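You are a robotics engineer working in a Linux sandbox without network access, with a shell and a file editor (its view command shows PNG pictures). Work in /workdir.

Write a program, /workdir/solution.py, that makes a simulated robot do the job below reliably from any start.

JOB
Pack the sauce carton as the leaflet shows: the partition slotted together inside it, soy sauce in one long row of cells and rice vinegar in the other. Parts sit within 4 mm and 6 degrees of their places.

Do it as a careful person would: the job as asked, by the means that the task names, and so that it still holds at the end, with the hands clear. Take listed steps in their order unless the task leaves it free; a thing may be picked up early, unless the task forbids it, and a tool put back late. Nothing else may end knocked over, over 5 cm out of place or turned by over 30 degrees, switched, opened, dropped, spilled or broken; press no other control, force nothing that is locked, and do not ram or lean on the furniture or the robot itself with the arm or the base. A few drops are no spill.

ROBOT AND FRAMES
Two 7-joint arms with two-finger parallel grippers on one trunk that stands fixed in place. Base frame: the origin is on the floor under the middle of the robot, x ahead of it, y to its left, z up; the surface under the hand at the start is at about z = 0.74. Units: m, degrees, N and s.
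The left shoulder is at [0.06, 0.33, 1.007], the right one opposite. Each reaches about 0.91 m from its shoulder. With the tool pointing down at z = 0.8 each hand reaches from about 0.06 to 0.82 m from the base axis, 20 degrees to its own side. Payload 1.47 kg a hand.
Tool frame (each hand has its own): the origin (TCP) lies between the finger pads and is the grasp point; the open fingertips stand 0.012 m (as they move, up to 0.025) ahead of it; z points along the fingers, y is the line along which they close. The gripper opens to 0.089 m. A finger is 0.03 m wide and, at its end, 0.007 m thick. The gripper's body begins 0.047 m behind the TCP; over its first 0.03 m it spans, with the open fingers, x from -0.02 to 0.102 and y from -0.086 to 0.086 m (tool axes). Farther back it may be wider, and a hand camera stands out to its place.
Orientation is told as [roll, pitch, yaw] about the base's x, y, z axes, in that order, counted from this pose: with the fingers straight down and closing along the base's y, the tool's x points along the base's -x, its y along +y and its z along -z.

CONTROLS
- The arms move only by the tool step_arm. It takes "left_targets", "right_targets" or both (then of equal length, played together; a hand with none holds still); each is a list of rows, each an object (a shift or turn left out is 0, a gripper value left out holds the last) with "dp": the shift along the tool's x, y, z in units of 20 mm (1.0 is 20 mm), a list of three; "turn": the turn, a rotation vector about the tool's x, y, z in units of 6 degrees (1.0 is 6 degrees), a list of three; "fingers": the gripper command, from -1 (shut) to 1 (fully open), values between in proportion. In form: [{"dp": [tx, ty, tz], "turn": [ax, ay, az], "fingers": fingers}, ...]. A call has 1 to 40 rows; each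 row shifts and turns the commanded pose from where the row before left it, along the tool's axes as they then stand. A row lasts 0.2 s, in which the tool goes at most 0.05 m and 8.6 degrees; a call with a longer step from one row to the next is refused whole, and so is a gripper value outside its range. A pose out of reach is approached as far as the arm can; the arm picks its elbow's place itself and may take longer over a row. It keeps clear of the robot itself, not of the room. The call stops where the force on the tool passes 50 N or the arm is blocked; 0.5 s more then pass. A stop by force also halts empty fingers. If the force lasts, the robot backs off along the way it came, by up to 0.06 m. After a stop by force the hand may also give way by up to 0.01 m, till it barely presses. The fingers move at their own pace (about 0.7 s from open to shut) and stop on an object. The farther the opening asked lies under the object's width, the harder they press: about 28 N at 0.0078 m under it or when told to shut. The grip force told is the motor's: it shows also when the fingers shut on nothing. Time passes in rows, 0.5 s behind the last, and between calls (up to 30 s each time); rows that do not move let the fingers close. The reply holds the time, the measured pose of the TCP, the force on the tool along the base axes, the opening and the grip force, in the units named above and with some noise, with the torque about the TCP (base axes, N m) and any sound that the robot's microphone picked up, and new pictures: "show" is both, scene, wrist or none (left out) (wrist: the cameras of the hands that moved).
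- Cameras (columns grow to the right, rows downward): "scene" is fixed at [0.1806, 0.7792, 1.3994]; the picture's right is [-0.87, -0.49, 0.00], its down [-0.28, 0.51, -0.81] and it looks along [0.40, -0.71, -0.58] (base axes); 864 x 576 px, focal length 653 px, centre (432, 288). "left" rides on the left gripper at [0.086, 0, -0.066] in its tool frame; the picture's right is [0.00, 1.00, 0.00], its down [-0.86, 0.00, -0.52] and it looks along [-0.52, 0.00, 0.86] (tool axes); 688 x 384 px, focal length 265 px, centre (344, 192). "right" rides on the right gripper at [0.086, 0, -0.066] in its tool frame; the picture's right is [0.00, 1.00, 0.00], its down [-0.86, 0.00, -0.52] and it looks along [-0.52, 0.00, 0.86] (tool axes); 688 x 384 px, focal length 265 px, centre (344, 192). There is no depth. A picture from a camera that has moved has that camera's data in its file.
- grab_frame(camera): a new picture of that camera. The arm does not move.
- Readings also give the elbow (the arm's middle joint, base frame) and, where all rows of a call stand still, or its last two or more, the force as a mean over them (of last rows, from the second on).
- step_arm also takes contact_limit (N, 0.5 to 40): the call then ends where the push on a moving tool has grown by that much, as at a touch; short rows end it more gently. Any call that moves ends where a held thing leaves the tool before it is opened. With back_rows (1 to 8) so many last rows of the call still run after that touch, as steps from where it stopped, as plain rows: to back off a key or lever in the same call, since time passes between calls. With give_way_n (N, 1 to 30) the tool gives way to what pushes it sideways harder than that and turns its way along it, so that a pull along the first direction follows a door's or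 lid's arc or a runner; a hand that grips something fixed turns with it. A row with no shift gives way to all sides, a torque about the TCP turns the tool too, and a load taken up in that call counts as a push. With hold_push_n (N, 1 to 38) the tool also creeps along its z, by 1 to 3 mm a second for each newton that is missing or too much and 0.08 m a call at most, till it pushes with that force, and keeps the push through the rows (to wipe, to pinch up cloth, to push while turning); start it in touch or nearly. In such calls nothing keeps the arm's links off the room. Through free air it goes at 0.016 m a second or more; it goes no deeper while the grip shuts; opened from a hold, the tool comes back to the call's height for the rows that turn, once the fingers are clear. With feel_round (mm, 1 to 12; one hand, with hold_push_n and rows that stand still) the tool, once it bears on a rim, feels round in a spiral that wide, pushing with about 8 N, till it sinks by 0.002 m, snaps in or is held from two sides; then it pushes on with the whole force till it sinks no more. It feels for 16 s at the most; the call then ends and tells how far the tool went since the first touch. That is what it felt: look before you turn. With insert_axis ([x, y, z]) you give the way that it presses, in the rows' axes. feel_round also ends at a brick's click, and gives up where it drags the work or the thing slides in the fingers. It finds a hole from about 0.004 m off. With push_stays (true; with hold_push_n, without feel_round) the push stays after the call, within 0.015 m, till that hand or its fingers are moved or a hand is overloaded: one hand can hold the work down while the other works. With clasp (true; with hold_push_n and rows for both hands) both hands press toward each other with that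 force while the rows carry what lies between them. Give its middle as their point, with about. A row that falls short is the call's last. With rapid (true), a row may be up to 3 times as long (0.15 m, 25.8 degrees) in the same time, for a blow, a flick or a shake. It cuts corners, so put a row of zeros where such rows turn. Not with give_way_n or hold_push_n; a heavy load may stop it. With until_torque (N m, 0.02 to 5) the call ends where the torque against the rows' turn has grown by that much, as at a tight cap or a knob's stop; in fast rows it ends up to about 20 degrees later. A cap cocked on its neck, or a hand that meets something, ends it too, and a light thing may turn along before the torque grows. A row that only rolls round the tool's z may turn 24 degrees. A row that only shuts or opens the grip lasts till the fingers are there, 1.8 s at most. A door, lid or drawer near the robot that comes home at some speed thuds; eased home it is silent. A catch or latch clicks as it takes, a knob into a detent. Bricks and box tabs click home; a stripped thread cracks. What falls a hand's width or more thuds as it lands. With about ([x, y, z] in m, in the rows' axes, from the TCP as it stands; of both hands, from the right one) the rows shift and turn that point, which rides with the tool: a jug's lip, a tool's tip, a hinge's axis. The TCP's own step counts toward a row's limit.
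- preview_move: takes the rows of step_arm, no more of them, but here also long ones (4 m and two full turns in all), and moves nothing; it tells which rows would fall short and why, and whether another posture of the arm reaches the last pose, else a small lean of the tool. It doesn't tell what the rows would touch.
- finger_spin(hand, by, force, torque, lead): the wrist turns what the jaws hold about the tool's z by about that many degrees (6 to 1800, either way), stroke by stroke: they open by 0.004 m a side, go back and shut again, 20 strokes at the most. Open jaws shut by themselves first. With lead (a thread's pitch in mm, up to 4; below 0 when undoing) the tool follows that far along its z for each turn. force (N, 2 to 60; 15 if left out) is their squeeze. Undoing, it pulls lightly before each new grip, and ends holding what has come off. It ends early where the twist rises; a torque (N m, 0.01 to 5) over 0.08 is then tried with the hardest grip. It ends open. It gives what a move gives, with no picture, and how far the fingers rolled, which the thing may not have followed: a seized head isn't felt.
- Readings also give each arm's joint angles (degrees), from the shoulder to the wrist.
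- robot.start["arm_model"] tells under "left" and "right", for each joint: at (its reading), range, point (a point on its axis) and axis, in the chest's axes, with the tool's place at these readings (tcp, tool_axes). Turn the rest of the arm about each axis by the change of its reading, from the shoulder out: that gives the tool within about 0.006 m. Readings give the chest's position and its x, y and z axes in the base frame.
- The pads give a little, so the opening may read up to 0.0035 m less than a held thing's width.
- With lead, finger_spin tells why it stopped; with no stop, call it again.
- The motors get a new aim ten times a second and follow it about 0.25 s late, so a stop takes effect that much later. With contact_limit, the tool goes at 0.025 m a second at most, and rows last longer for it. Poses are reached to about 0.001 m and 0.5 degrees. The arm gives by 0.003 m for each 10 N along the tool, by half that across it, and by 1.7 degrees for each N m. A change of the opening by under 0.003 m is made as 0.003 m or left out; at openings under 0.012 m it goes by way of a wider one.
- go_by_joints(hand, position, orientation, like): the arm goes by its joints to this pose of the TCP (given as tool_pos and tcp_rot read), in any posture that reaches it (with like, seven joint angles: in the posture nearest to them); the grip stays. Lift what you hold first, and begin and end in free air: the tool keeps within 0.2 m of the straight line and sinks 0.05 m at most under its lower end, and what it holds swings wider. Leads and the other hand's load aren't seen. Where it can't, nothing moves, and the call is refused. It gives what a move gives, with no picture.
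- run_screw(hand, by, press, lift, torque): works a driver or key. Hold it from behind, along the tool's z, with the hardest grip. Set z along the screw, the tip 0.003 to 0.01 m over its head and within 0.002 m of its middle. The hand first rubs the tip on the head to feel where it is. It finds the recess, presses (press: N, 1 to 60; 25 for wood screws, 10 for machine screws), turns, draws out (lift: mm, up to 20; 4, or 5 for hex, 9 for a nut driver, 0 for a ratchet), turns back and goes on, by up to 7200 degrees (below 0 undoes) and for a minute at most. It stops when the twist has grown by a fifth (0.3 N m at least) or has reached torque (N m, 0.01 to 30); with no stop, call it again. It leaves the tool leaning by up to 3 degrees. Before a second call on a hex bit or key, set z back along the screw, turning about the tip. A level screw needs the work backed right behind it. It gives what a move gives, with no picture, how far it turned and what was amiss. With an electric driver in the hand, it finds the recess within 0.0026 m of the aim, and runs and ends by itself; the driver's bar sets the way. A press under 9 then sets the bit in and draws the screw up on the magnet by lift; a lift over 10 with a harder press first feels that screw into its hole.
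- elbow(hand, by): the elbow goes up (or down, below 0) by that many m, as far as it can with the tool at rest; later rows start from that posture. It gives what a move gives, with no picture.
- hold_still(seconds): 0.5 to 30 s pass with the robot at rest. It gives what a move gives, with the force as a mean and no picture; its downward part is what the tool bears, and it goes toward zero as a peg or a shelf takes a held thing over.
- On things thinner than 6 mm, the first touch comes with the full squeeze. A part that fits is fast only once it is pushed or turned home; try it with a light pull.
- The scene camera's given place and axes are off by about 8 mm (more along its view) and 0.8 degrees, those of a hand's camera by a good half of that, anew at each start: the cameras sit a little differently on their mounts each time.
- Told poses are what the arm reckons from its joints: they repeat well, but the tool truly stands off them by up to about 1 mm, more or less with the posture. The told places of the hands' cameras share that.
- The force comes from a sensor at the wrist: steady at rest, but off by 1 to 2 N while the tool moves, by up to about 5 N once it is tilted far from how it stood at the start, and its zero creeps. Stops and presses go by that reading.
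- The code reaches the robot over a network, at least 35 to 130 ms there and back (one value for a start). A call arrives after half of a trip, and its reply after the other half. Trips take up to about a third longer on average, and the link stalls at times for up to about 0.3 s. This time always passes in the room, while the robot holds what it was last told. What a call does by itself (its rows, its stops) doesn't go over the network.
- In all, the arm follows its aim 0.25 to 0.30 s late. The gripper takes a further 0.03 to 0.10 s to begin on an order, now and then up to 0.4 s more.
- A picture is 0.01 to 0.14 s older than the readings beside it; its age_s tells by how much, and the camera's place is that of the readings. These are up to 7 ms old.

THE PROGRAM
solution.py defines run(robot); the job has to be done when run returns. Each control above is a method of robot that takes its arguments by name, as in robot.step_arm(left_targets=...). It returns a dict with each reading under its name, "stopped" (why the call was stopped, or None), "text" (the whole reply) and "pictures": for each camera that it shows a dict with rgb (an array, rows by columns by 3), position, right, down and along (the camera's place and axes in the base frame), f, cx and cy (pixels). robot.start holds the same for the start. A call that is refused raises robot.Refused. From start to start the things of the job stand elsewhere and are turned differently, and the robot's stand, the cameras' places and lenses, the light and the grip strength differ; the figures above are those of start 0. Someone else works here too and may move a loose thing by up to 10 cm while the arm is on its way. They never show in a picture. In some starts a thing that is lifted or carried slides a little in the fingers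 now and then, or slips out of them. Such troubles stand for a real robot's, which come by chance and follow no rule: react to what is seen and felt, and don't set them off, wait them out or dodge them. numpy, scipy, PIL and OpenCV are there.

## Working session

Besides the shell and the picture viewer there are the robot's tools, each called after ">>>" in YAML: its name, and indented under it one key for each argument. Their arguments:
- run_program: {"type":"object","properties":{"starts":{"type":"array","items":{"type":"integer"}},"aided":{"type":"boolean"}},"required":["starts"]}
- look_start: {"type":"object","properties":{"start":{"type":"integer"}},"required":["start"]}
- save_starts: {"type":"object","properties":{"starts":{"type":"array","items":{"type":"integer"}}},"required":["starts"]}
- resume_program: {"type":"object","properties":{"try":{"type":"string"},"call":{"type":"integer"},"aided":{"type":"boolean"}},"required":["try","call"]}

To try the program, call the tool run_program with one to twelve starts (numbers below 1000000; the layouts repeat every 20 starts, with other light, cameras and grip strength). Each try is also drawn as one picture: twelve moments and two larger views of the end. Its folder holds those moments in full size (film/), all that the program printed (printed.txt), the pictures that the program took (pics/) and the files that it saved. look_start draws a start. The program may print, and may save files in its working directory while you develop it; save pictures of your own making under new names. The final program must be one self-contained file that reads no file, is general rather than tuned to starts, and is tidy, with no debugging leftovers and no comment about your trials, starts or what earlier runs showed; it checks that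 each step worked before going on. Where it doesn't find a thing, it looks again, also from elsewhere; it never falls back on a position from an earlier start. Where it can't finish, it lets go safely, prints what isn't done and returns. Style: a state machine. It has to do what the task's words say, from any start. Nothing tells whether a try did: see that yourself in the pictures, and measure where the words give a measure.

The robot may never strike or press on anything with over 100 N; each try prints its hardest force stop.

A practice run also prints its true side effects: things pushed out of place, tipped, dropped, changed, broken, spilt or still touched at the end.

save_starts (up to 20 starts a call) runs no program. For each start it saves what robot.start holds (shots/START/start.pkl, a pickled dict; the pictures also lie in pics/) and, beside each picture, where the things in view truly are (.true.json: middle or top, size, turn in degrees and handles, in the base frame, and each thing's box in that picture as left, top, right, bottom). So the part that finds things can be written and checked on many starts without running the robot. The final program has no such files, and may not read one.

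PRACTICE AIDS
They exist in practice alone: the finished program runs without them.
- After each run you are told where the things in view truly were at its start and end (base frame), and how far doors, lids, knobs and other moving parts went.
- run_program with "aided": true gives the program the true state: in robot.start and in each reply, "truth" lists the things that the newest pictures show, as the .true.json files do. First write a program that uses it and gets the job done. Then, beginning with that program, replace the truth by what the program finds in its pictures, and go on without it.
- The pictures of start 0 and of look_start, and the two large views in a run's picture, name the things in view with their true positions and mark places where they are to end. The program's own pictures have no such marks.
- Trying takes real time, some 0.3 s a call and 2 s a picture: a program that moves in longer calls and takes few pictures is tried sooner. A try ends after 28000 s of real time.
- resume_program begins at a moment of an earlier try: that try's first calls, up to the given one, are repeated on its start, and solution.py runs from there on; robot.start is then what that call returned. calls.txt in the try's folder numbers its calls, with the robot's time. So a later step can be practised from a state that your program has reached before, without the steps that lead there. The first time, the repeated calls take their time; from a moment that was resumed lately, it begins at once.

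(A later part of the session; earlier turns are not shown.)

```bash
cd /workdir/dev; cat src/d_view.py src/d_vsearch.py
```

```text
# ----------------------------------------------------------------------------------
# Pictures
# ----------------------------------------------------------------------------------
def ramp(values, zero, one):
    return np.clip((values - zero) / (one - zero), 0, 1)


def pick_pixels(image, pixels, outside=0.0):
    """The image's values at these (column, row) places, of any array shape."""
    flat = pixels.reshape(-1, 2)
    values = ndimage.map_coordinates(image, flat[:, ::-1].T, order=1, cval=outside)
    return values.reshape(pixels.shape[:-1])


def cut(hull, levels):
    """Points that span the piece of a convex hull that lies over a plane, given how
    far over it each of its points is."""
    over = levels > 0
    shares = levels[over, None] / (levels[over, None] - levels[~over])
    crossings = hull[over, None] + shares[..., None] * (hull[~over] - hull[over, None])
    return np.vstack([hull[over], crossings.reshape(-1, 3)])


def told_camera(picture):
    axes = np.column_stack([picture["right"], picture["down"], picture["along"]])
    return Frame(np.array(picture["position"], float), Rotation.from_matrix(axes).as_matrix())


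class View:
    """A picture of a hand's camera; `mount` is the camera's frame in the tool frame."""

    def __init__(self, picture, tool, opening, mount, side):
        self.rgb, self.tool, self.opening, self.mount, self.side = picture["rgb"], tool, opening, mount, side
        self.focal, self.centre = picture["f"], np.array([picture["cx"], picture["cy"]]) - 0.5

    @property
    def camera(self):
        return self.tool @ self.mount

    def project(self, points):
        local = self.camera.to_local(points)
        return self.centre + self.focal * local[..., :2] / np.maximum(local[..., 2:], 0.01)

    @cached_property
    def cues(self):
        """Per pixel: brightness in three senses, and how well it fits each known colour."""
        rgb = self.rgb.astype(np.float32) / 255
        hue, saturation, value = cv2.split(cv2.cvtColor(cv2.GaussianBlur(rgb, (0, 0), 0.8), cv2.COLOR_RGB2HSV))
        hue = wrap(hue - 90) + 90
        lit = ramp(value, 0.08, 0.14)
        table = ramp(hue, 75, 100) * ramp(hue, 210, 190) * ramp(saturation, 0.08, 0.14) * lit
        return {
            "grey": rgb.mean(axis=2),
            "tan": rgb[..., 0],
            "warm": rgb[..., 0] - 0.8 * rgb[..., 2],
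            "table": table,
            "card": ramp(hue, 12, 20) * ramp(hue, 52, 44) * ramp(saturation, 0.15, 0.24)
                    * ramp(saturation, 0.72, 0.60) * lit,
            "soy": ramp(np.abs(hue), 22, 14) * ramp(saturation, 0.28, 0.40) * lit,
            "vinegar": ramp(np.abs(hue - 51), 17, 11) * ramp(saturation + 0.02 * np.minimum(hue - 48, 4), 0.40, 0.50) * lit,
            "paper": ramp(saturation, 0.22, 0.14) * ramp(value, 0.25, 0.35),
        }

    @cached_property
    def log_colour(self):
        return np.log(cv2.GaussianBlur(self.rgb.astype(np.float32), (0, 0), 1.0) + 12)

    def free_sight(self, hulls=(), height=TABLE):
        """1 where a point at this height is hidden neither by the gripper nor by one of
        the hulls (the corners of convex things), else 0."""
        mask = np.ones(self.rgb.shape[:2], np.float32)
        for *centre, radius in moved_balls(self.tool, gripper_balls(self.opening)):
            depth = self.camera.to_local(centre)[2]
            if depth > 1.5 * radius:
                pixel = self.project(np.array(centre)).astype(int)
                cv2.circle(mask, tuple(pixel), int(1.3 * self.focal * radius / depth), 0, -1)
        for hull in hulls:
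            hull = cut(hull, hull[:, 2] - height - 0.003)
            hull = cut(hull, self.camera.to_local(hull)[:, 2] - 0.02)
            if len(hull):
                cv2.fillConvexPoly(mask, cv2.convexHull(self.project(hull).astype(np.int32)), 0)
        return cv2.erode(mask, np.ones((7, 7)), borderType=cv2.BORDER_CONSTANT, borderValue=0)


# ----------------------------------------------------------------------------------
# Fitting the outline of a known shape to pictures
# ----------------------------------------------------------------------------------
@dataclass(frozen=True, eq=False)
class Outline:
    """Short pieces of line on a thing, in its own frame, anticlockwise from above.

    With a width, each is the middle of a band that is brighter in `cue` than what lies
    beside it (or, if `rough`, more patterned); without, an edge that is brighter inside.
    """
    points: np.ndarray
    steps: np.ndarray
    cue: str
    width: float = 0.0
    rough: bool = False


def outline_through(corners, spacing, closed=True, **looks):
    corners = np.array(corners, float)
    points, steps = [], []
    for a, b in list(zip(corners, np.roll(corners, -1, axis=0)))[:None if closed else -1]:
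        count = max(1, round(np.linalg.norm(b - a) / spacing))
        points += [a + (k + 0.5) / count * (b - a) for k in range(count)]
        steps += [(b - a) / count] * count
    return Outline(np.array(points), np.array(steps), **looks)


def rectangle(length, width, z):
    return [(x * length / 2, y * width / 2, z) for x, y in ((1, 1), (-1, 1), (-1, -1), (1, -1))]


RIM = outline_through(rectangle(*CARTON[:2] - CARD, CARTON[2]), 0.009, cue="tan", width=CARD)
HOLDER_TOP = outline_through(rectangle(*HOLDER), 0.012, cue="warm")
CAP_TOP = outline_through([CAP_RADIUS * heading(a) + BOTTLE_HEIGHT * UP for a in range(0, 360, 15)], 1, cue="warm")
LEAFLET_EDGE = outline_through([(x * LEAFLET[0] / 2, up * LEAFLET[1], up * LEAFLET[2])
                                for x, up in ((1, 1), (-1, 1), (-1, 0), (1, 0))], 0.02, cue="grey")
STRIP_TOP = {kind: outline_through([(x * length / 2, 0, STRIP_HEIGHT) for x in (-1, 1)], 0.011, closed=False,
                                   cue="tan", width=0.9 * CARD, rough=True)
             for kind, length in STRIP_LENGTH.items()}


class Scan:
    """How well one picture shows the outline at each sideways offset from where a
    frame puts it: one row of `response` for each visible piece."""

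    STEP = 0.5

    def __init__(self, view, outline, frame, sight, reach):
        points, steps = frame.to_world(outline.points), outline.steps @ frame.R.T
        pixels = view.project(points)
        along = view.project(points + steps / 2) - view.project(points - steps / 2)
        seen = (pick_pixels(sight, pixels) > 0.5) & (view.camera.to_local(points)[:, 2] > 0.03)
        self.view, self.points, self.pixels = view, outline.points[seen], pixels[seen]
        self.normals = unit(along[seen]) @ np.array([[0.0, 1.0], [-1.0, 0.0]])
        outer = points[seen] + outline.width / 2 * unit(np.cross(steps[seen], UP))
        half = np.abs(self.across(view.project(outer) - self.pixels))[:, None]
        self.offsets = np.arange(-reach, reach + 0.1, self.STEP)
        spread = np.linspace(-0.45, 0.45, 13 if outline.rough else 5)[:, None] * along[seen, None]

        def profile(offsets):
            places = self.pixels[:, None, None] + spread[:, None] + offsets[..., None, None] * self.normals[:, None, None]
            values = pick_pixels(view.cues[outline.cue], places)
            return np.abs(values[:, :, 3:] - values[:, :, :-3]).mean(axis=2) if outline.rough else values.mean(axis=2)

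        def fall(offsets):
            return np.maximum(profile(offsets - 0.8) - profile(offsets + 0.8), 0)

        def rise(offsets):
            return np.maximum(profile(offsets + 0.8) - profile(offsets - 0.8), 0)

        if outline.rough:
            inside = sum(profile(self.offsets + k * half) for k in (-0.6, 0, 0.6)) / 3
            beside = np.maximum(*(profile(self.offsets + k * (1.5 * half + 1)) for k in (-1, 1)))
            strength = np.maximum(inside - beside, 0)
        elif outline.width:
            strength = np.sqrt(rise(self.offsets - half) * fall(self.offsets + half))
        else:
            strength = fall(self.offsets + half)
        self.response = strength / (0.06 * np.median(view.cues["grey"][::8, ::8]))

    def across(self, shifts):
        return (shifts * self.normals).sum(axis=-1)

    def offsets_at(self, frame):
        return self.across(self.view.project(frame.to_world(self.points)) - self.pixels)

    def peaks(self):
        """The best offset of each piece, and a weight that is 0 where nothing shows."""
        rows = np.arange(len(self.response))
        best = np.clip(self.response.argmax(axis=1), 1, len(self.offsets) - 2)
        left, top, right = (self.response[rows, best + k] for k in (-1, 0, 1))
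        shift = (right - left) / np.maximum(2 * (2 * top - left - right), 1e-9)
        weights = ramp(top, 0.4, 1.2) * (top >= np.maximum(left, right))
        return self.offsets[best] + self.STEP * np.clip(shift, -1, 1), weights


def nudged(frame, change):
    """An upright frame moved by (x, y) in mm along its own axes, and turned by degrees."""
    return frame @ upright([change[0] / 1000, change[1] / 1000, 0], change[2])


@dataclass
class Fit:
    frame: Frame
    seen: int           # pieces of the outline in sight
    support: float      # the share of them that the pictures bear out
    doubt: np.ndarray   # how loosely that fixes x, y (mm) and yaw (degrees)


def fit_outline(views, outline, frame, hulls=(), window=(6, 6, 3)):
    """Place an upright thing near `frame`, within the window (mm, mm, degrees)."""
    height = frame.to_world(outline.points)[:, 2].min()
    sights = [view.free_sight(hulls, height) for view in views]
    window = np.array(window, float)

    def scans(reach):
        found = [Scan(view, outline, frame, sight, reach) for view, sight in zip(views, sights)]
        return [scan for scan in found if len(scan.points)]

    def slopes(scan):
        return np.column_stack([scan.offsets_at(nudged(frame, step)) for step in np.eye(3)])

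    near = scans(0.0)
    if not near:
        return Fit(frame, 0, 0.0, np.full(3, np.inf))
    gains = np.vstack([slopes(scan) for scan in near])
    counts = np.clip(np.ceil(window * np.abs(gains).max(axis=0) / 1.5), 0, 9 if window.all() else 25).astype(int)
    tried = np.array(list(itertools.product(*(np.arange(-n, n + 1) * w / max(n, 1) for n, w in zip(counts, window)))))
    reach = min(np.ceil(np.abs(gains @ tried.T).max()) + 1, 45)
    response = np.tanh(np.vstack([scan.response for scan in scans(reach)]) / 1.5)
    response = ndimage.maximum_filter1d(response, 3, axis=1)
    columns = np.clip(np.rint((gains @ tried.T + reach) / Scan.STEP), 0, response.shape[1] - 1).astype(int)
    scores = np.take_along_axis(response, columns, axis=1).mean(axis=0)
    frame = nudged(frame, tried[np.argmax(scores - 0.02 * np.linalg.norm(tried / np.maximum(window, 1e-3), axis=1))])

    for reach in (3.5, 2.0):
        near = scans(reach)
        if not near:
            return Fit(frame, 0, 0.0, np.full(3, np.inf))
        gains = np.vstack([slopes(scan) for scan in near])
        offsets, weights = np.hstack([scan.peaks() for scan in near])
        change, trust = np.zeros(3), weights
        for scale in (2.0, 1.0, 0.6, 0.4):
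            trust = weights / (1 + ((offsets - gains @ change) / scale) ** 2)
            information = gains.T @ (trust[:, None] * gains) + np.diag(1 / np.maximum(window, 1e-3) ** 2)
            change = np.linalg.solve(information, gains.T @ (trust * offsets))
        frame = nudged(frame, change)
    support = np.mean(weights * (np.abs(offsets - gains @ change) < 1.0))
    return Fit(frame, len(offsets), support, np.sqrt(np.diag(np.linalg.inv(information))))


def calibrate(views, things, hulls):
    """The true mount of a camera, from its views of things (pairs of an outline and a
    rough frame) in several poses; None if these don't show enough."""
    told = views[0].mount

    def unpack(values):
        mount = told @ Frame(values[:3] / 1000, Rotation.from_rotvec(values[3:6], degrees=True).as_matrix())
        for view in views:
            view.mount = mount
        return [nudged(frame, change) for (_, frame), change in zip(things, values[6:].reshape(-1, 3))]

    def mark(index, view, frame, reach):
        outline = things[index][0]
        scan = Scan(view, outline, frame, view.free_sight(hulls, TABLE + outline.points[0, 2]), reach)
        return index, scan, *scan.peaks()

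    def misfit(values):
        frames = unpack(values)
        rows = [weights * (scan.offsets_at(frames[index]) - offsets) for index, scan, offsets, weights in marks]
        return np.concatenate(rows + [0.3 * values[:6] / [5, 5, 5, 0.5, 0.5, 0.5]])

    fits = [(index, view, fit_outline([view], outline, frame, hulls, (16, 16, 3)))
            for (index, (outline, frame)), view in itertools.product(enumerate(things), views)]
    marks = [mark(index, view, fit.frame, 4) for index, view, fit in fits if fit.seen >= 25 and fit.support > 0.4]
    if sum(index == 0 for index, *_ in marks) < 3:
        return None
    values = np.zeros(6 + 3 * len(things))
    for reach in (3, 2):
        values = least_squares(misfit, values, loss="soft_l1", f_scale=0.3).x
        frames = unpack(values)
        marks = [mark(index, scan.view, frames[index], reach) for index, scan, *_ in marks]
    unpack(least_squares(misfit, values, loss="cauchy", f_scale=0.3).x)
    return views[0].mount


# ----------------------------------------------------------------------------------
# Searching the table
# ----------------------------------------------------------------------------------
MAP_STEP = 0.004
MAP = np.stack(np.meshgrid(np.arange(0.1, 1.12, MAP_STEP), np.arange(-0.84, 0.76, MAP_STEP), indexing="ij"), axis=-1)


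def patch(x0, x1, y0, y1):
    """Points that fill a rectangle."""
    return np.array(list(itertools.product(*(np.linspace(a, b, int((b - a) / 0.004) + 1) for a, b in ((x0, x1), (y0, y1))))))


def border(length, width, out):
    return outline_through(rectangle(length + 2 * out, width + 2 * out, 0), 0.004, cue="").points[:, :2]


def ring(radius):
    return np.array([radius * heading(a)[:2] for a in range(0, 360, 20)])


def box_pattern(size):
    inside = patch(-size[0] / 2 + CARD, size[0] / 2 - CARD, -size[1] / 2 + CARD, size[1] / 2 - CARD)
    return [("card", size[2], 1.0, inside), ("table", size[2], -2.0, inside), ("table", size[2], 1.0, border(*size[:2], 0.008))]


def leaflet_pattern():
    half, layers = LEAFLET[0] / 2, []
    for share in (0.04, 0.3, 0.6):
        y, z = share * LEAFLET[1:]
        beside = np.vstack([patch(side * half + side * 0.02 - 0.01, side * half + side * 0.02 + 0.01, y, y) for side in (1, -1)])
        layers += [("paper", z, 1.0, patch(-half, half, y, y)), ("table", z, -1.0, patch(-half, half, y, y)),
                   ("table", z, 0.5, beside)]
    return layers + [("table", 0.0, 1.0, patch(-half, half, -0.02, -0.01))]


def bottle_pattern(kind):
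    return [(kind, BOTTLE_HEIGHT, 1.0, np.vstack([ring(0.004), ring(0.009)])), (kind, BOTTLE_HEIGHT, -1.0, ring(0.022)),
            (kind, 0.132, 0.3, ring(0.005)), (kind, 0.114, 0.3, ring(0.005)),
            ("table", 0.0, 0.5, ring(0.040)), ("table", 0.03, -0.7, ring(0.012))]


def lying_pattern(kind):
    cap, body = patch(0.112, 0.148, -0.007, 0.007), patch(0.006, 0.095, -0.016, 0.016)
    around = np.vstack([border(0.150, 2 * BOTTLE_RADIUS, 0.012) + [0.075, 0], patch(0.120, 0.148, 0.022, 0.022),
                        patch(0.120, 0.148, -0.022, -0.022)])
    return [(kind, 0.030, 1.0, cap), (kind, 0.030, -1.5, around), (kind, 0.040, 0.4, patch(0.012, 0.060, -0.012, 0.012)),
            ("table", BOTTLE_RADIUS, -1.5, body), ("table", BOTTLE_RADIUS, 1.0, around)]


def plan_view(views, cue, height, hulls):
    """A map of the cue at this height over the table. The table counts as seen through
    a place if any picture sees it there; other cues are averaged."""
    points = np.dstack([MAP, np.full(MAP.shape[:2], TABLE + height)])
    values, weights = [], []
    for view in views:
        pixels = view.project(points).astype(np.float32)
        steep = unit(view.camera.p - points)[..., 2]
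        weights.append(cv2.remap(view.free_sight(hulls, TABLE + height), pixels, None, cv2.INTER_LINEAR) * ramp(steep, 0.3, 0.8))
        values.append(cv2.remap(view.cues[cue], pixels, None, cv2.INTER_LINEAR))
    if cue == "table":
        return np.max(np.multiply(values, np.greater(weights, 0.1)), axis=0).astype(np.float32)
    return (np.multiply(values, weights).sum(axis=0) / (np.sum(weights, axis=0) + 0.15)).astype(np.float32)


def search(views, pattern, yaws, count, apart, hulls=()):
    """The frames, with their scores and best first, at which a pattern fits the views.
    Each layer of a pattern is a cue, a height, a weight and the points to try it at."""
    maps = {layer[:2]: None for layer in pattern}
    maps = {key: plan_view(views, *key, hulls) for key in maps}
    scores = np.zeros((len(yaws), *MAP.shape[:2]), np.float32)
    for (index, yaw), (cue, height, weight, points) in itertools.product(enumerate(yaws), pattern):
        cells = np.rint(points @ turned(yaw)[:2, :2].T / MAP_STEP).astype(int)
        reach = np.abs(cells).max()
        kernel = np.zeros((2 * reach + 1, 2 * reach + 1), np.float32)
        np.add.at(kernel, tuple((cells + reach).T), weight / len(cells))
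        scores[index] += cv2.filter2D(maps[cue, height], -1, kernel, borderType=cv2.BORDER_CONSTANT)
    best, found = scores.max(axis=0), []
    for _ in range(count):
        cell = np.unravel_index(best.argmax(), best.shape)
        found.append((upright(at_height(MAP[cell], TABLE), yaws[scores[:, cell[0], cell[1]].argmax()]), best[cell]))
        best[np.linalg.norm(MAP - MAP[cell], axis=-1) < apart] = -9
    return found


def clearest_fit(views, outline, frame, hulls, window):
    """The fit to the one picture that bears out the most of the outline."""
    return max((fit_outline([view], outline, frame, hulls, window) for view in views),
               key=lambda fit: fit.seen * fit.support ** 2)


def find_box(views, size, outline, contents=(), other=None):
    """The holder or the carton, or None. The hulls of its contents are in its own frame;
    `other` is the frame of a box that is not to be taken for it."""
    for frame, score in search(views, box_pattern(size), range(0, 180, 4), 5, 0.08):
        if other and gap(frame.p, other.p) < 0.14:
            continue
        for flipped in (frame, frame @ upright(ORIGIN, 180)):
            fit = clearest_fit(views, outline, flipped, [flipped.to_world(hull) for hull in contents], (14, 14, 5))
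            if score + fit.support > 2.1 and fit.seen >= 20:
                return fit.frame
    return None


def find_leaflet(views):
    frame, score = search(views, leaflet_pattern(), range(-180, 0, 4), 1, 0.1)[0]
    if score < 2.5:
        return None
    fit = fit_outline(views, LEAFLET_EDGE, frame, window=(12, 12, 4))
    return fit.frame if fit.support > 0.3 else frame


def colour_at(views, cue, points, hulls):
    """How much of this colour the points show, in the pictures that have them in sight."""
    shares = [pick_pixels(view.cues[cue], view.project(points)).mean() for view in views
              if pick_pixels(view.free_sight(hulls, points[:, 2].min()), view.project(points)).mean() > 0.6]
    return float(np.median(shares)) if shares else None


def sight(views, part, hulls, window, support=0.45):
    """The frame of a standing part, if the pictures show it within `window` mm of where
    it is thought to be; else None. A strip's shift along itself is left as it is."""
    if part.is_strip:
        fit = fit_outline(views, STRIP_TOP[part.kind], part.frame, hulls, (0, window, window))
        return fit.frame if fit.support > 0.55 and fit.seen >= 4 else None
    fit = fit_outline(views, CAP_TOP, part.frame, hulls, (window, window, 0))
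    top = fit.frame.to_world([[*point, BOTTLE_HEIGHT] for point in ring(0.006)])
    return fit.frame if fit.support > support and fit.seen >= 8 and (colour_at(views, part.kind, top, hulls) or 0) > 0.5 else None


def sight_slot(views, holder, kind, slot, window):
    """The strip in this slot of the holder, or None."""
    part = Part(kind, holder @ upright(slot))
    nearest = sorted(views, key=lambda view: np.linalg.norm(view.camera.p - part.frame.p))[:2]
    return part if sight(nearest, part, (), window) else None


def find_standing(views, kind, hulls):
    """The bottles of a kind that stand; the weaker a find, the clearer its cap must show."""
    frames = [sight(views, Part(kind, frame), hulls, 10, max(0.45, 2.0 - score))
              for frame, score in search(views, bottle_pattern(kind), [0], 12, 0.04) if score > 1.0]
    return [Part(kind, frame) for frame in frames if frame]


def find_lying(views, kind, hulls, count):
    return [Part(kind, Frame(frame.p + BOTTLE_RADIUS * UP, turned(frame.yaw, 90)))
            for frame, score in search(views, lying_pattern(kind), range(0, 360, 6), count, 0.05, hulls) if score > 1.6]


def find_bare_table(views):
    """Points of the table that are bare, and not near its edge."""
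    bare = cv2.erode(plan_view(views, "table", 0.0, ()), np.ones((23, 23))) > 0.3
    return [at_height(point, TABLE) for point in MAP[::8, ::8][bare[::8, ::8]]]
```

```bash
cd /workdir/dev; cat src/d_wfallen.py src/e_grip.py src/e_plan.py
```

```text
# ----------------------------------------------------------------------------------
# Finding a strip that has fallen, in any attitude
# ----------------------------------------------------------------------------------
def known_lines(world):
    """The ends of the holder's slots (turned either way), of the upper edges of things
    that stand, and of all edges of the fallen strips found so far."""
    boxes = world.boxes() + [(part.frame, part.size) for part in world.parts if part.is_strip]
    if world.holder:
        boxes += [(world.holder @ way @ upright(slot), np.array([STRIP_LENGTH[kind], CARD, HOLDER[2] - slot[2]]))
                  for kind, slot in HOLDER_SLOTS for way in EITHER_WAY]
    tops = [frame.to_world(rectangle(*size)) for frame, size in boxes]
    sides = [part.frame.to_world(np.add(side, [0, y, 0])) for part in world.parts if part.fallen
             for side in Face(part.kind).sides for y in (-CARD / 2, CARD / 2)]
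    return [(a, b) for top in tops for a, b in zip(top, np.roll(top, 1, axis=0))] + sides


def sample(image, pixels):
    return cv2.remap(image, pixels.astype(np.float32), None, cv2.INTER_LINEAR)


class EdgeView:
    """The edges in a picture that are none of the known lines. Each pixel has its gradient
    of colour as a vector of twice the angle, measured against the gradients around it so
    that faint edges count like strong ones."""

    def __init__(self, view, known=()):
        self.view, self.camera, self.project = view, view.camera, view.project
        fine = np.log(cv2.GaussianBlur(view.rgb.astype(np.float32), (0, 0), 0.6) + 12)
        gx, gy = cv2.Scharr(fine, -1, 1, 0) / 32, cv2.Scharr(fine, -1, 0, 1) / 32
        energy, sight = (gx * gx + gy * gy).mean(axis=2), view.free_sight()
        plain = ramp(cv2.GaussianBlur(energy, (0, 0), 1.0), 0.03 ** 2, 0.012 ** 2)
        self.plain_card = ((2 * plain * view.cues["card"] - 1) * sight).astype(np.float32)
        field = np.dstack([(gx * gx - gy * gy).mean(axis=2), (2 * gx * gy).mean(axis=2)])
        field *= (sight / (cv2.GaussianBlur(energy, (0, 0), 2.5) + 0.012 ** 2))[..., None]
        for ends in known:
            if view.camera.to_local(ends)[:, 2].min() > 0.03:
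                cv2.line(field, *np.rint(view.project(np.array(ends))).astype(int), (0, 0), 4)
        self.fields = {0: field}

    def fit(self, points, steps, blur):
        """How clearly an edge shows at each of the points, along its step."""
        if blur not in self.fields:
            self.fields[blur] = cv2.GaussianBlur(self.fields[0], (0, 0), blur) * float(np.hypot(blur, 0.8) / 2.5)
        pixels = self.project(points)
        way = unit(self.project(points + 0.1 * steps) - pixels)
        field = sample(self.fields[blur], pixels)
        return field[..., 0] * (way[..., 1] ** 2 - way[..., 0] ** 2) - field[..., 1] * 2 * way[..., 0] * way[..., 1]

    def straight_edges(self, others):
        """The straight edges beside plain card, each as its two ends in space, at those
        heights at which the other pictures bear it out best."""
        grey = np.clip(110 * np.log(self.view.rgb.mean(axis=2) + 12) - 330, 0, 255).astype(np.uint8)
        lines = cv2.createLineSegmentDetector(cv2.LSD_REFINE_STD, 0.8, 0.6, 1.0).detect(grey)[0].reshape(-1, 2, 2)
        shares, spans = np.linspace(0.08, 0.92, 6)[:, None], lines[:, 1:] - lines[:, :1]
        beside = [sample(self.plain_card, lines[:, :1] + shares * spans + side * unit(spans[..., ::-1] * [1, -1])) for side in (5, -5)]
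        heights = np.array(list(itertools.product(TABLE + np.arange(0, 0.14, 0.005), repeat=2)))
        for ends in lines[(np.mean(beside, axis=2).max(axis=0) > 0.3) & (np.linalg.norm(spans[:, 0], axis=1) > 13)]:
            rays = np.column_stack([(ends - self.view.centre) / self.view.focal, np.ones(2)]) @ self.camera.R.T
            tried = self.camera.p + ((heights - self.camera.p[2]) / np.minimum(rays[:, 2], -1e-3))[..., None] * rays
            lengths = np.linalg.norm(tried[:, 1] - tried[:, 0], axis=1)
            tried = tried[(lengths > 0.025) & (lengths < STRIP_LENGTH["long"] + 0.005)]
            if len(tried):
                steps = tried[:, 1:] - tried[:, :1]
                scores = best_of([other.fit(tried[:, :1] + shares * steps, steps, 1.0).mean(axis=1) for other in others])
                if scores.max() > 0.3:
                    yield tried[scores.argmax()]


def best_of(scores, count=3):
    """The mean of the best few scores of the pictures; the others may have the thing hidden."""
    return np.sort(scores, axis=0)[-count:].mean(axis=0)


class Face:
    """The face of a strip, with its slots. Many frames of it are tried at a time, as an
    array of origins and an array of axes."""

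    def __init__(self, kind):
        half = STRIP_LENGTH[kind] / 2
        corners = [(-half, STRIP_HEIGHT), (-half, 0.006), (0.003 - half, 0)]
        for x in SLOTS[kind]:
            side = [(0.0055, 0), (0.0025, 0.006), (0.0025, STRIP_HEIGHT / 2)]
            corners += [(x - dx, z) for dx, z in side] + [(x + dx, z) for dx, z in side[::-1]]
        corners += [(half - 0.003, 0), (half, 0.006), (half, STRIP_HEIGHT)]
        corners = np.array([(x, 0, STRIP_HEIGHT - z if kind == "long" else z) for x, z in corners])
        self.kind = kind
        self.sides = [(a, b) for a, b in zip(corners, np.roll(corners, -1, axis=0)) if np.linalg.norm(b - a) > 0.03]
        lines = [outline_through(side, 0.016 if abs(side[0][0]) > half - 0.004 else 0.010, False, cue="") for side in self.sides]
        self.points, self.steps = np.vstack([line.points for line in lines]), np.vstack([line.steps for line in lines])
        self.inside = np.array([(x, 0, z) for x in np.linspace(0.012 - half, half - 0.012, round(half / 0.014))
                                for z in (0.012, 0.045, 0.078) if min(abs(x - slot) for slot in SLOTS[kind]) > 0.01])

    def scores(self, view, origins, axes, blur):
        normals = axes[:, :, 1]
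        slant = (unit(view.camera.p - origins - STRIP_HEIGHT / 2 * axes[:, :, 2]) * normals).sum(axis=1)
        near_side = (origins + CARD / 2 * np.sign(slant)[:, None] * normals)[:, None]
        turn = axes.transpose(0, 2, 1)
        edges = view.fit(near_side + self.points @ turn, self.steps @ turn, blur).mean(axis=1)
        plain = sample(view.plain_card, view.project(near_side + self.inside @ turn)).mean(axis=1)
        return edges * (0.6 + 0.4 * plain) * ramp(np.abs(slant), 0.1, 0.35)

    def along_edge(self, a, b):
        """The frames that have a corner at either end of this edge, and a side along it."""
        origins, axes = [], []
        rolls = Rotation.from_rotvec(np.outer(np.arange(0, 360, 6), unit(b - a)), degrees=True)
        for start, end in self.sides:
            if np.linalg.norm(b - a) < np.linalg.norm(end - start) + 0.012:
                turns = (rolls * Rotation.align_vectors(b - a, end - start)[0]).as_matrix()
                origins += [a - turns @ start, b - turns @ end]
                axes += [turns, turns]
        return (np.vstack(origins), np.vstack(axes)) if axes else (np.zeros((0, 3)), np.zeros((0, 3, 3)))

    def is_possible(self, world, origins, axes):
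        """Whether the strip would be outside of everything else."""
        points = origins[:, None] + self.inside @ axes.transpose(0, 2, 1)
        depths = world.distance(points.reshape(-1, 3)).reshape(points.shape[:2])
        return (depths.min(axis=1) > -0.005) & (np.median(depths, axis=1) > -0.0005)

    def refine(self, views, frame, spread, blurs=(2.0, 2.0, 1.0, 1.0, 0.6)):
        """The frame near this one that fits best, and its score. For each blur, tries close
        in on the best so far from `spread` (mm and degrees, along and about its own axes)."""
        middle, random, mean = STRIP_HEIGHT / 2 * UP, np.random.default_rng(0), np.zeros(6)
        for blur in blurs:
            scatter = np.diag(np.square(spread)) * blur / 2
            for _ in range(7):
                tried = np.vstack([mean, random.multivariate_normal(mean, scatter, 200)])
                axes = frame.R @ Rotation.from_rotvec(tried[:, 3:], degrees=True).as_matrix()
                origins = frame.to_world(middle + tried[:, :3] / 1000) - axes @ middle
                scores = best_of([self.scores(view, origins, axes, blur) for view in views])
                best = tried[np.argsort(scores)[-12:]]
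                mean, scatter = best[-1], 0.3 * scatter + 0.7 * np.cov(best.T)
        return Frame(origins[scores.argmax()], axes[scores.argmax()]), scores.max()


def find_fallen(views, face, world):
    """The few frames, best first, at which the pictures may show a strip that is not in the world."""
    found = []
    for view in views:
        others = [other for other in views if np.linalg.norm(other.camera.p - view.camera.p) > 0.03]
        for a, b in view.straight_edges(others):
            origins, axes = face.along_edge(a, b)
            if len(origins):
                found += [(origins[k], axes[k]) for k in np.argsort(face.scores(view, origins, axes, 2.0))[-8:]]
    if not found:
        return []
    origins, axes = map(np.array, zip(*found))
    scores = best_of([face.scores(view, origins, axes, 2.0) for view in views]) * face.is_possible(world, origins, axes)
    fits = []
    for _ in range(16):
        k = scores.argmax()
        frame, score = face.refine(views, Frame(origins[k], axes[k]), [3] * 6, (2.0, 1.0))
        if score > 0.25 and face.is_possible(world, frame.p[None], frame.R[None])[0]:
            fits.append((score, frame))
        scores[np.linalg.norm(origins - origins[k], axis=1) + 0.1 * np.linalg.norm(axes[:, :, 2] - axes[k, :, 2], axis=1) < 0.015] = -1
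    frames = [frame for _, frame in sorted(fits, key=lambda fit: -fit[0])]
    return [frame for k, frame in enumerate(frames) if all(np.linalg.norm(frame.p - other.p) > 0.02 for other in frames[:k])][:3]


# ----------------------------------------------------------------------------------
# Following a part in the hand
# ----------------------------------------------------------------------------------
def surface_lines(part, toward):
    """Lines of points on a part, in its own frame, that a camera on the side `toward`
    sees: along a strip's top edge, or up a bottle and over its cap."""
    if part.is_strip:
        half = STRIP_LENGTH[part.kind] / 2
        return np.array([[[x, y, STRIP_HEIGHT] for x in np.arange(-half, half, 0.0007)] for y in (-0.001, 0, 0.001)])
    side = [(np.interp(z, *BOTTLE_PROFILE.T), z) for z in np.arange(0.002, BOTTLE_HEIGHT, 0.001)]
    top = [(r, BOTTLE_HEIGHT) for r in np.arange(CAP_RADIUS, -CAP_RADIUS - 0.002, -0.001)]
    return np.array([[r * heading(bearing(toward) + turn * np.sign(r)) + z * UP for r, z in side + top]
                     for turn in (-30, -15, 0, 15, 30)])


class Grip:
    """A part in a hand; `held` is its frame in the tool frame. A slide in the fingers
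    shows against the picture that was taken when they shut."""

    def __init__(self, part, held, view):
        self.part, self.held, self.first = part, held, held
        self.slide = self.tilt = 0.0
        self.failures = 0
        lines = surface_lines(part, held.R[0])
        self.lines = held.to_world(lines)
        pixels = view.project(view.tool.to_world(self.lines))
        inside = ((pixels > 4) & (pixels < np.array(view.rgb.shape[1::-1]) - 5)).all(axis=-1)
        way = unit(view.mount.p - self.lines)
        rays = self.lines[..., None, :] + np.arange(0.004, 0.13, 0.006)[:, None] * way[..., None, :]
        hidden = Part(part.kind, held).distance(rays.reshape(-1, 3)).reshape(rays.shape[:-1]).min(axis=-1) < 0.0005
        self.seen = inside & ~hidden
        self.looks = self.sample(view, self.lines[None])[0]

    def sample(self, view, placed):
        """The changes of colour along the lines, as a unit vector for each placing of them."""
        pixels = view.project(view.tool.to_world(placed)).astype(np.float32)
        values = cv2.remap(view.log_colour, pixels.reshape(len(pixels), -1, 2), None, cv2.INTER_LINEAR)
        values = values.reshape(*pixels.shape[:-1], 3)
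        steps = np.tanh((values[:, :, 2:] - values[:, :, :-2]) / 0.3) * (self.seen[:, 2:] & self.seen[:, :-2])[..., None]
        return unit(steps.reshape(len(steps), -1))

    def move(self, shift, drop, tilt):
        """A slide in the fingers: sideways and down in mm, and a tilt between the pads."""
        down = -self.first.R[:, 2]
        return Frame((shift * np.cross([0, 1, 0], down) + drop * down) / 1000, turned(pitch=tilt))

    def best_slide(self, view, ranges):
        """The slide within the ranges that explains the picture best, and how well."""
        tried = np.array(list(itertools.product(*ranges)))
        scores = np.concatenate([self.sample(view, np.array([self.move(*slide).to_world(self.lines) for slide in batch]))
                                 @ self.looks for batch in np.array_split(tried, len(tried) // 100 + 1)])
        best = np.argmax(scores - np.abs(tried) @ [0.01, 0.002, 0.01])
        return tried[best], scores[best]

    def follow(self, view):
        """Update `held` from a new picture. False if the part can't be made out in it."""
        if self.part.is_strip:
            searches = [(np.arange(-3, 3.1, 0.5), np.arange(-3, 14.1, 0.5), np.arange(-3, 3.1, 0.5)),
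                        (np.arange(-4, 4.1, 1.0), np.arange(-6, 30.1, 1.0), np.arange(-15, 15.1, 0.75))]
        else:
            searches = [([0.0], np.arange(-2, 34.1, 1.0), np.arange(-8, 8.1, 0.5))]
        for ranges in searches:
            rough, _ = self.best_slide(view, ranges)
            slide, score = self.best_slide(view, [value + np.linspace(-0.5, 0.5, 7) * (len(tried) > 1)
                                                  for value, tried in zip(rough, ranges)])
            self.score = score
            if score > 0.45:
                self.held, self.slide, self.tilt = self.move(*slide) @ self.first, slide[1] / 1000, slide[2]
                return True
        return False


# ----------------------------------------------------------------------------------
# Planning
# ----------------------------------------------------------------------------------
PARTITION_TOP = TABLE + CARD + STRIP_HEIGHT
WINDS = (180, 150, 210, 120, 240, 90, 270, 60, 300)
LOOK_RISE = 0.07        # the hand looks at a part from this high over its grasp
LIFT = 0.05
SLIDE_ROOM = 0.02       # kept free under a carried part, where the arm's reach allows


def highest(arm, pose, z):
    """The pose raised to z, or as near to that as the arm reaches."""
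    while z > pose.p[2] and arm.slack(pose.at_height(z)) < 0:
        z -= 0.005
    return pose.at_height(max(z, pose.p[2]))


def same_pose(a, b):
    return np.linalg.norm(a.p - b.p) < 1e-5 and abs(a.yaw - b.yaw) + abs(a.pitch - b.pitch) < 1e-3


def route(world, arm, start, goal, balls, room=0.0):
    """A path from start to goal (up, across, down) that is in reach and keeps the balls,
    given in the tool frame, clear of everything; None if there is none. It goes round
    things rather than over them."""
    wanted = min(0.014, *(world.clearance(moved_balls(pose.frame, balls)) - 0.001 for pose in (start, goal)))
    middle = start.toward(goal, 0.5)
    inward = unit(at_height(arm.shoulder - middle.p, 0))
    across = np.cross(UP, unit(at_height(goal.p - start.p, 0)))

    def path_at(z, detour):
        via = [] if detour is None else [middle.shifted(detour).at_height(z)]
        path = [start, highest(arm, start, z), *via, highest(arm, goal, z)]
        path = [start] + [b for a, b in zip(path, path[1:]) if not same_pose(a, b) and not same_pose(b, goal)] + [goal]
        in_reach = all(arm.slack(pose) >= min(0.0, arm.slack(start)) for pose in waypoints(path, 0.04, 15.0))
        return path[1:] if in_reach and world.clearance_along(path, balls) >= wanted else None

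    detours = [None] + [size * side * across for size in (0.04, 0.08, 0.12, 0.16) for side in (1, -1)] + [0.15 * inward]
    for rise, detour in itertools.product((0, 0.02, 0.045, 0.075, 0.11, 0.15, 0.2), detours):
        z = max(start.p[2], goal.p[2]) + rise
        path = path_at(z, detour)
        if path:
            return (room and path_at(z + room, detour)) or path
    return None


def viewpoint(world, arm, target, wind, pitch, distance):
    """A pose from which the hand's camera sees the target, or None."""
    hand = Pose(ORIGIN, arm.yaw_for(target, wind), pitch)
    camera = hand.frame @ arm.mount
    pose = hand.shifted(target - camera.to_world(distance * unit(np.array([0, -0.15, 1]))))
    for back in (0, 0.04, 0.08, 0.12, 0.16):
        nearer = pose.shifted(back * unit(at_height(arm.shoulder - pose.p, 0)))
        if arm.slack(nearer) > 0.005 and world.clearance(moved_balls(nearer.frame, gripper_balls(FULL_OPENING))) > 0.03:
            return nearer
    return None


def facing(arm, strip, wind):
    """The way (wind, pitch, distance) to look at a strip that shows the most of its face."""
    def squareness(pitch):
        camera = Pose(ORIGIN, arm.yaw_for(strip.p, wind), pitch).frame @ arm.mount
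        return abs(camera.R[:, 2] @ strip.R[:, 1])
    return wind, max((-12, 15), key=squareness), 0.23


def holds(part):
    """The ways to hold a part, best first: its frame in the tool frame. A lying bottle
    is taken by its body, aslant, so that a quarter turn of the wrist stands it up."""
    if part.is_lying:
        return [Pose(np.array([0.007 * np.sign(pitch), 0, 0.062]), 0, pitch).frame.inverse()
                for pitch in (-50, 60, 75, -60, 50)]
    height = STRIP_HEIGHT - 0.008 if part.is_strip else BOTTLE_HEIGHT - 0.010
    return [Pose(height * UP, 0, pitch).frame.inverse() for pitch in (0, 15, 25, 33, 40)]


def hand_poses(arm, part, held, frame):
    """The poses of a hand that holds the part so, when the part stands at the frame."""
    if part.is_strip or frame.lean > 20:
        turns = (0, 180)
    else:
        turns = [arm.yaw_for(frame.p, wind) - pose_of(frame @ held.inverse(), 0).yaw for wind in WINDS]
    tools = [frame @ upright(ORIGIN, turn) @ held.inverse() for turn in turns]
    poses = [arm.unwound(pose_of(tool, 0)) for tool in tools if tool.R[2, 2] < 0]
    return sorted(poses, key=lambda pose: round(abs(arm.wind(pose) - 180), -1))


def jaw_width(part, held):
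    """The opening with which the fingers come to a part and leave it."""
    if part.is_strip:
        return 0.034
    return 0.074 if held.inverse().p[2] < 0.1 else 0.046


def is_holding(arm, width):
    """Whether the fingers have shut on something of about this width."""
    return arm.read("grasp_force") > 10 and abs(arm.opening - width) < min(0.005, 0.6 * width)


def is_free(world, arm, pose, rise, opening, margin):
    """Whether the hand can come down to this pose from `rise` above it."""
    above = pose.shifted(rise * UP)
    return (min(arm.slack(pose), arm.slack(above)) >= 0.004
            and world.clearance_along([above, pose], gripper_balls(opening)) >= margin)


def hover_rise(part, seat):
    """How far over its place a part is held before it goes down."""
    if not seat:
        return LIFT
    return 0.016 + (CARTON[2] - CARD if part.kind == "long" else STRIP_HEIGHT)


def placings(world, arm, part, held, target, seat):
    """The hand's poses that put the part at the target, of those it can come down to."""
    falls = 0.038 if part.kind == "short" and seat else 0.0
    opening = 0.016 if falls else jaw_width(part, held)
    return [pose for pose in hand_poses(arm, part, held, target)
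            if is_free(world, arm, pose.shifted(falls * UP), hover_rise(part, seat) - falls, opening, 0.002)]


def laden_balls(part, held):
    return np.vstack([gripper_balls(jaw_width(part, held) - 0.02), moved_balls(held, part.balls())])


@dataclass
class Carry:
    """A way to take a part to its seat, or, without a seat, to a spot outside the carton."""
    arm: Arm
    part: Part
    held: Frame
    pick: Pose
    target: Frame
    seat: Seat = None


def plan_carry(world, arms, part, target, seat=None):
    """The best grasp with which one of the arms can take the part to the target frame."""
    world = world.without(part)
    for margin, arm, held in itertools.product((0.008, 0.002), arms, holds(part)):
        picks = [pose for pose in hand_poses(arm, part, held, part.frame)
                 if is_free(world, arm, pose, LOOK_RISE, jaw_width(part, held), 0.002 if part.is_lying else margin)]
        places = placings(world, arm, part, held, target, seat) if picks else []
        for pick, place in itertools.product(picks[:2], places[:2]):
            hover = place.shifted(hover_rise(part, seat) * UP)
            if route(world, arm, pick.shifted(LIFT * UP), hover, laden_balls(part, held)):
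                return Carry(arm, part, held, pick, target, seat)
    return None


def free_spots(world, near):
    """Frames at which a bottle could be stood on the table, nearest to a point first."""
    spots = [spot for spot in world.bare if world.clearance(np.array([[*at_height(spot, TABLE + 0.07), 0.0]])) > 0.069
             and world.clearance(np.array([[*at_height(spot, TABLE + 0.14), 0.0]])) > 0.08
             and box_distance(spot[None], world.carton, CARTON)[0] > 0.06]
    return [upright(spot) for spot in sorted(spots, key=lambda spot: gap(spot, near))]


def plan_packing(world, arms):
    """The next carry that the leaflet's order allows. A bottle that lies, or that no
    single grasp takes to a seat, goes to a free spot first."""
    kind = world.open_seats()[0].kind
    seats = [seat for seat in world.open_seats() if seat.kind == kind]
    parts = sorted((part for part in world.loose(kind) if not part.fallen), key=lambda part: gap(part.frame.p, world.carton.p))
    if kind in SAUCES:
        arms = arms[::-1]
        seats.sort(key=lambda seat: -gap(seat.frame(world.carton).p, arms[0].shoulder))

    def to_a_seat(world, part):
        plans = (plan_carry(world, arms, part, seat.frame(world.carton), seat) for seat in seats)
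        return next(filter(None, plans), None)

    def to_a_spot(part):
        rest = world.without(part)
        between = (part.frame.p + world.carton.p) / 2 if not part.is_lying else part.frame.p
        for spot in free_spots(rest, between)[:60:2]:
            plan = plan_carry(world, arms, part, spot)
            if plan and to_a_seat(rest, Part(kind, spot)):
                return plan
        return None

    plans = itertools.chain((to_a_spot(part) for part in parts if part.is_lying),
                            (to_a_seat(world, part) for part in parts if not part.is_lying),
                            (to_a_spot(part) for part in parts if not part.is_strip and not part.is_lying))
    return next(filter(None, plans), None)


def seats_in_reach(world, arms, carton, spare):
    """Whether every part could be held over its seat, with the carton at this frame."""
    def in_reach(seat):
        part = Part(seat.kind, seat.frame(carton))
        return any(arm.slack(pose.shifted(hover_rise(part, seat) * UP)) >= spare
                   for arm in ([min(arms, key=lambda arm: gap(arm.shoulder, world.holder.p))] if part.is_strip else arms)
                   for held in holds(part)[:4] for pose in hand_poses(arm, part, held, part.frame))
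    return all(in_reach(seat) for seat in world.open_seats())


def plan_pull(world, arms):
    """The shortest slide of the carton that brings all seats within reach, as an arm,
    its pose behind the leading wall and its shift; None if there is none."""
    others = replace(world, carton=None)
    rim = np.array([[x, y, z, 0.0] for x, y in border(*CARTON[:2], 0)[::3] for z in (0.02, 0.06)])
    for distance, turn in itertools.product(np.arange(0.02, 0.15, 0.01), (0, 90, 180, 270)):
        way = heading(world.carton.yaw + turn)
        swept = [Frame(world.carton.p + share * distance * way, world.carton.R) for share in (0.25, 0.5, 0.75, 1)]
        if not seats_in_reach(world, arms, swept[-1], 0.015) or min(others.clearance(moved_balls(frame, rim)) for frame in swept) < 0.006:
            continue
        point = at_height(world.carton.p + (CARTON[turn // 90 % 2] / 2 - 0.022) * way, TABLE + CARTON[2] + 0.005)
        for arm, side in itertools.product(arms, (90, -90)):
            pose, shift = arm.unwound(Pose(point, bearing(way) + side)), (distance + 0.008) * way
            if is_free(world, arm, pose, LIFT, 0.0, 0.002) and is_free(others, arm, pose.shifted(shift), LIFT, 0.0, 0.005):
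                return arm, pose, shift
    return None
```

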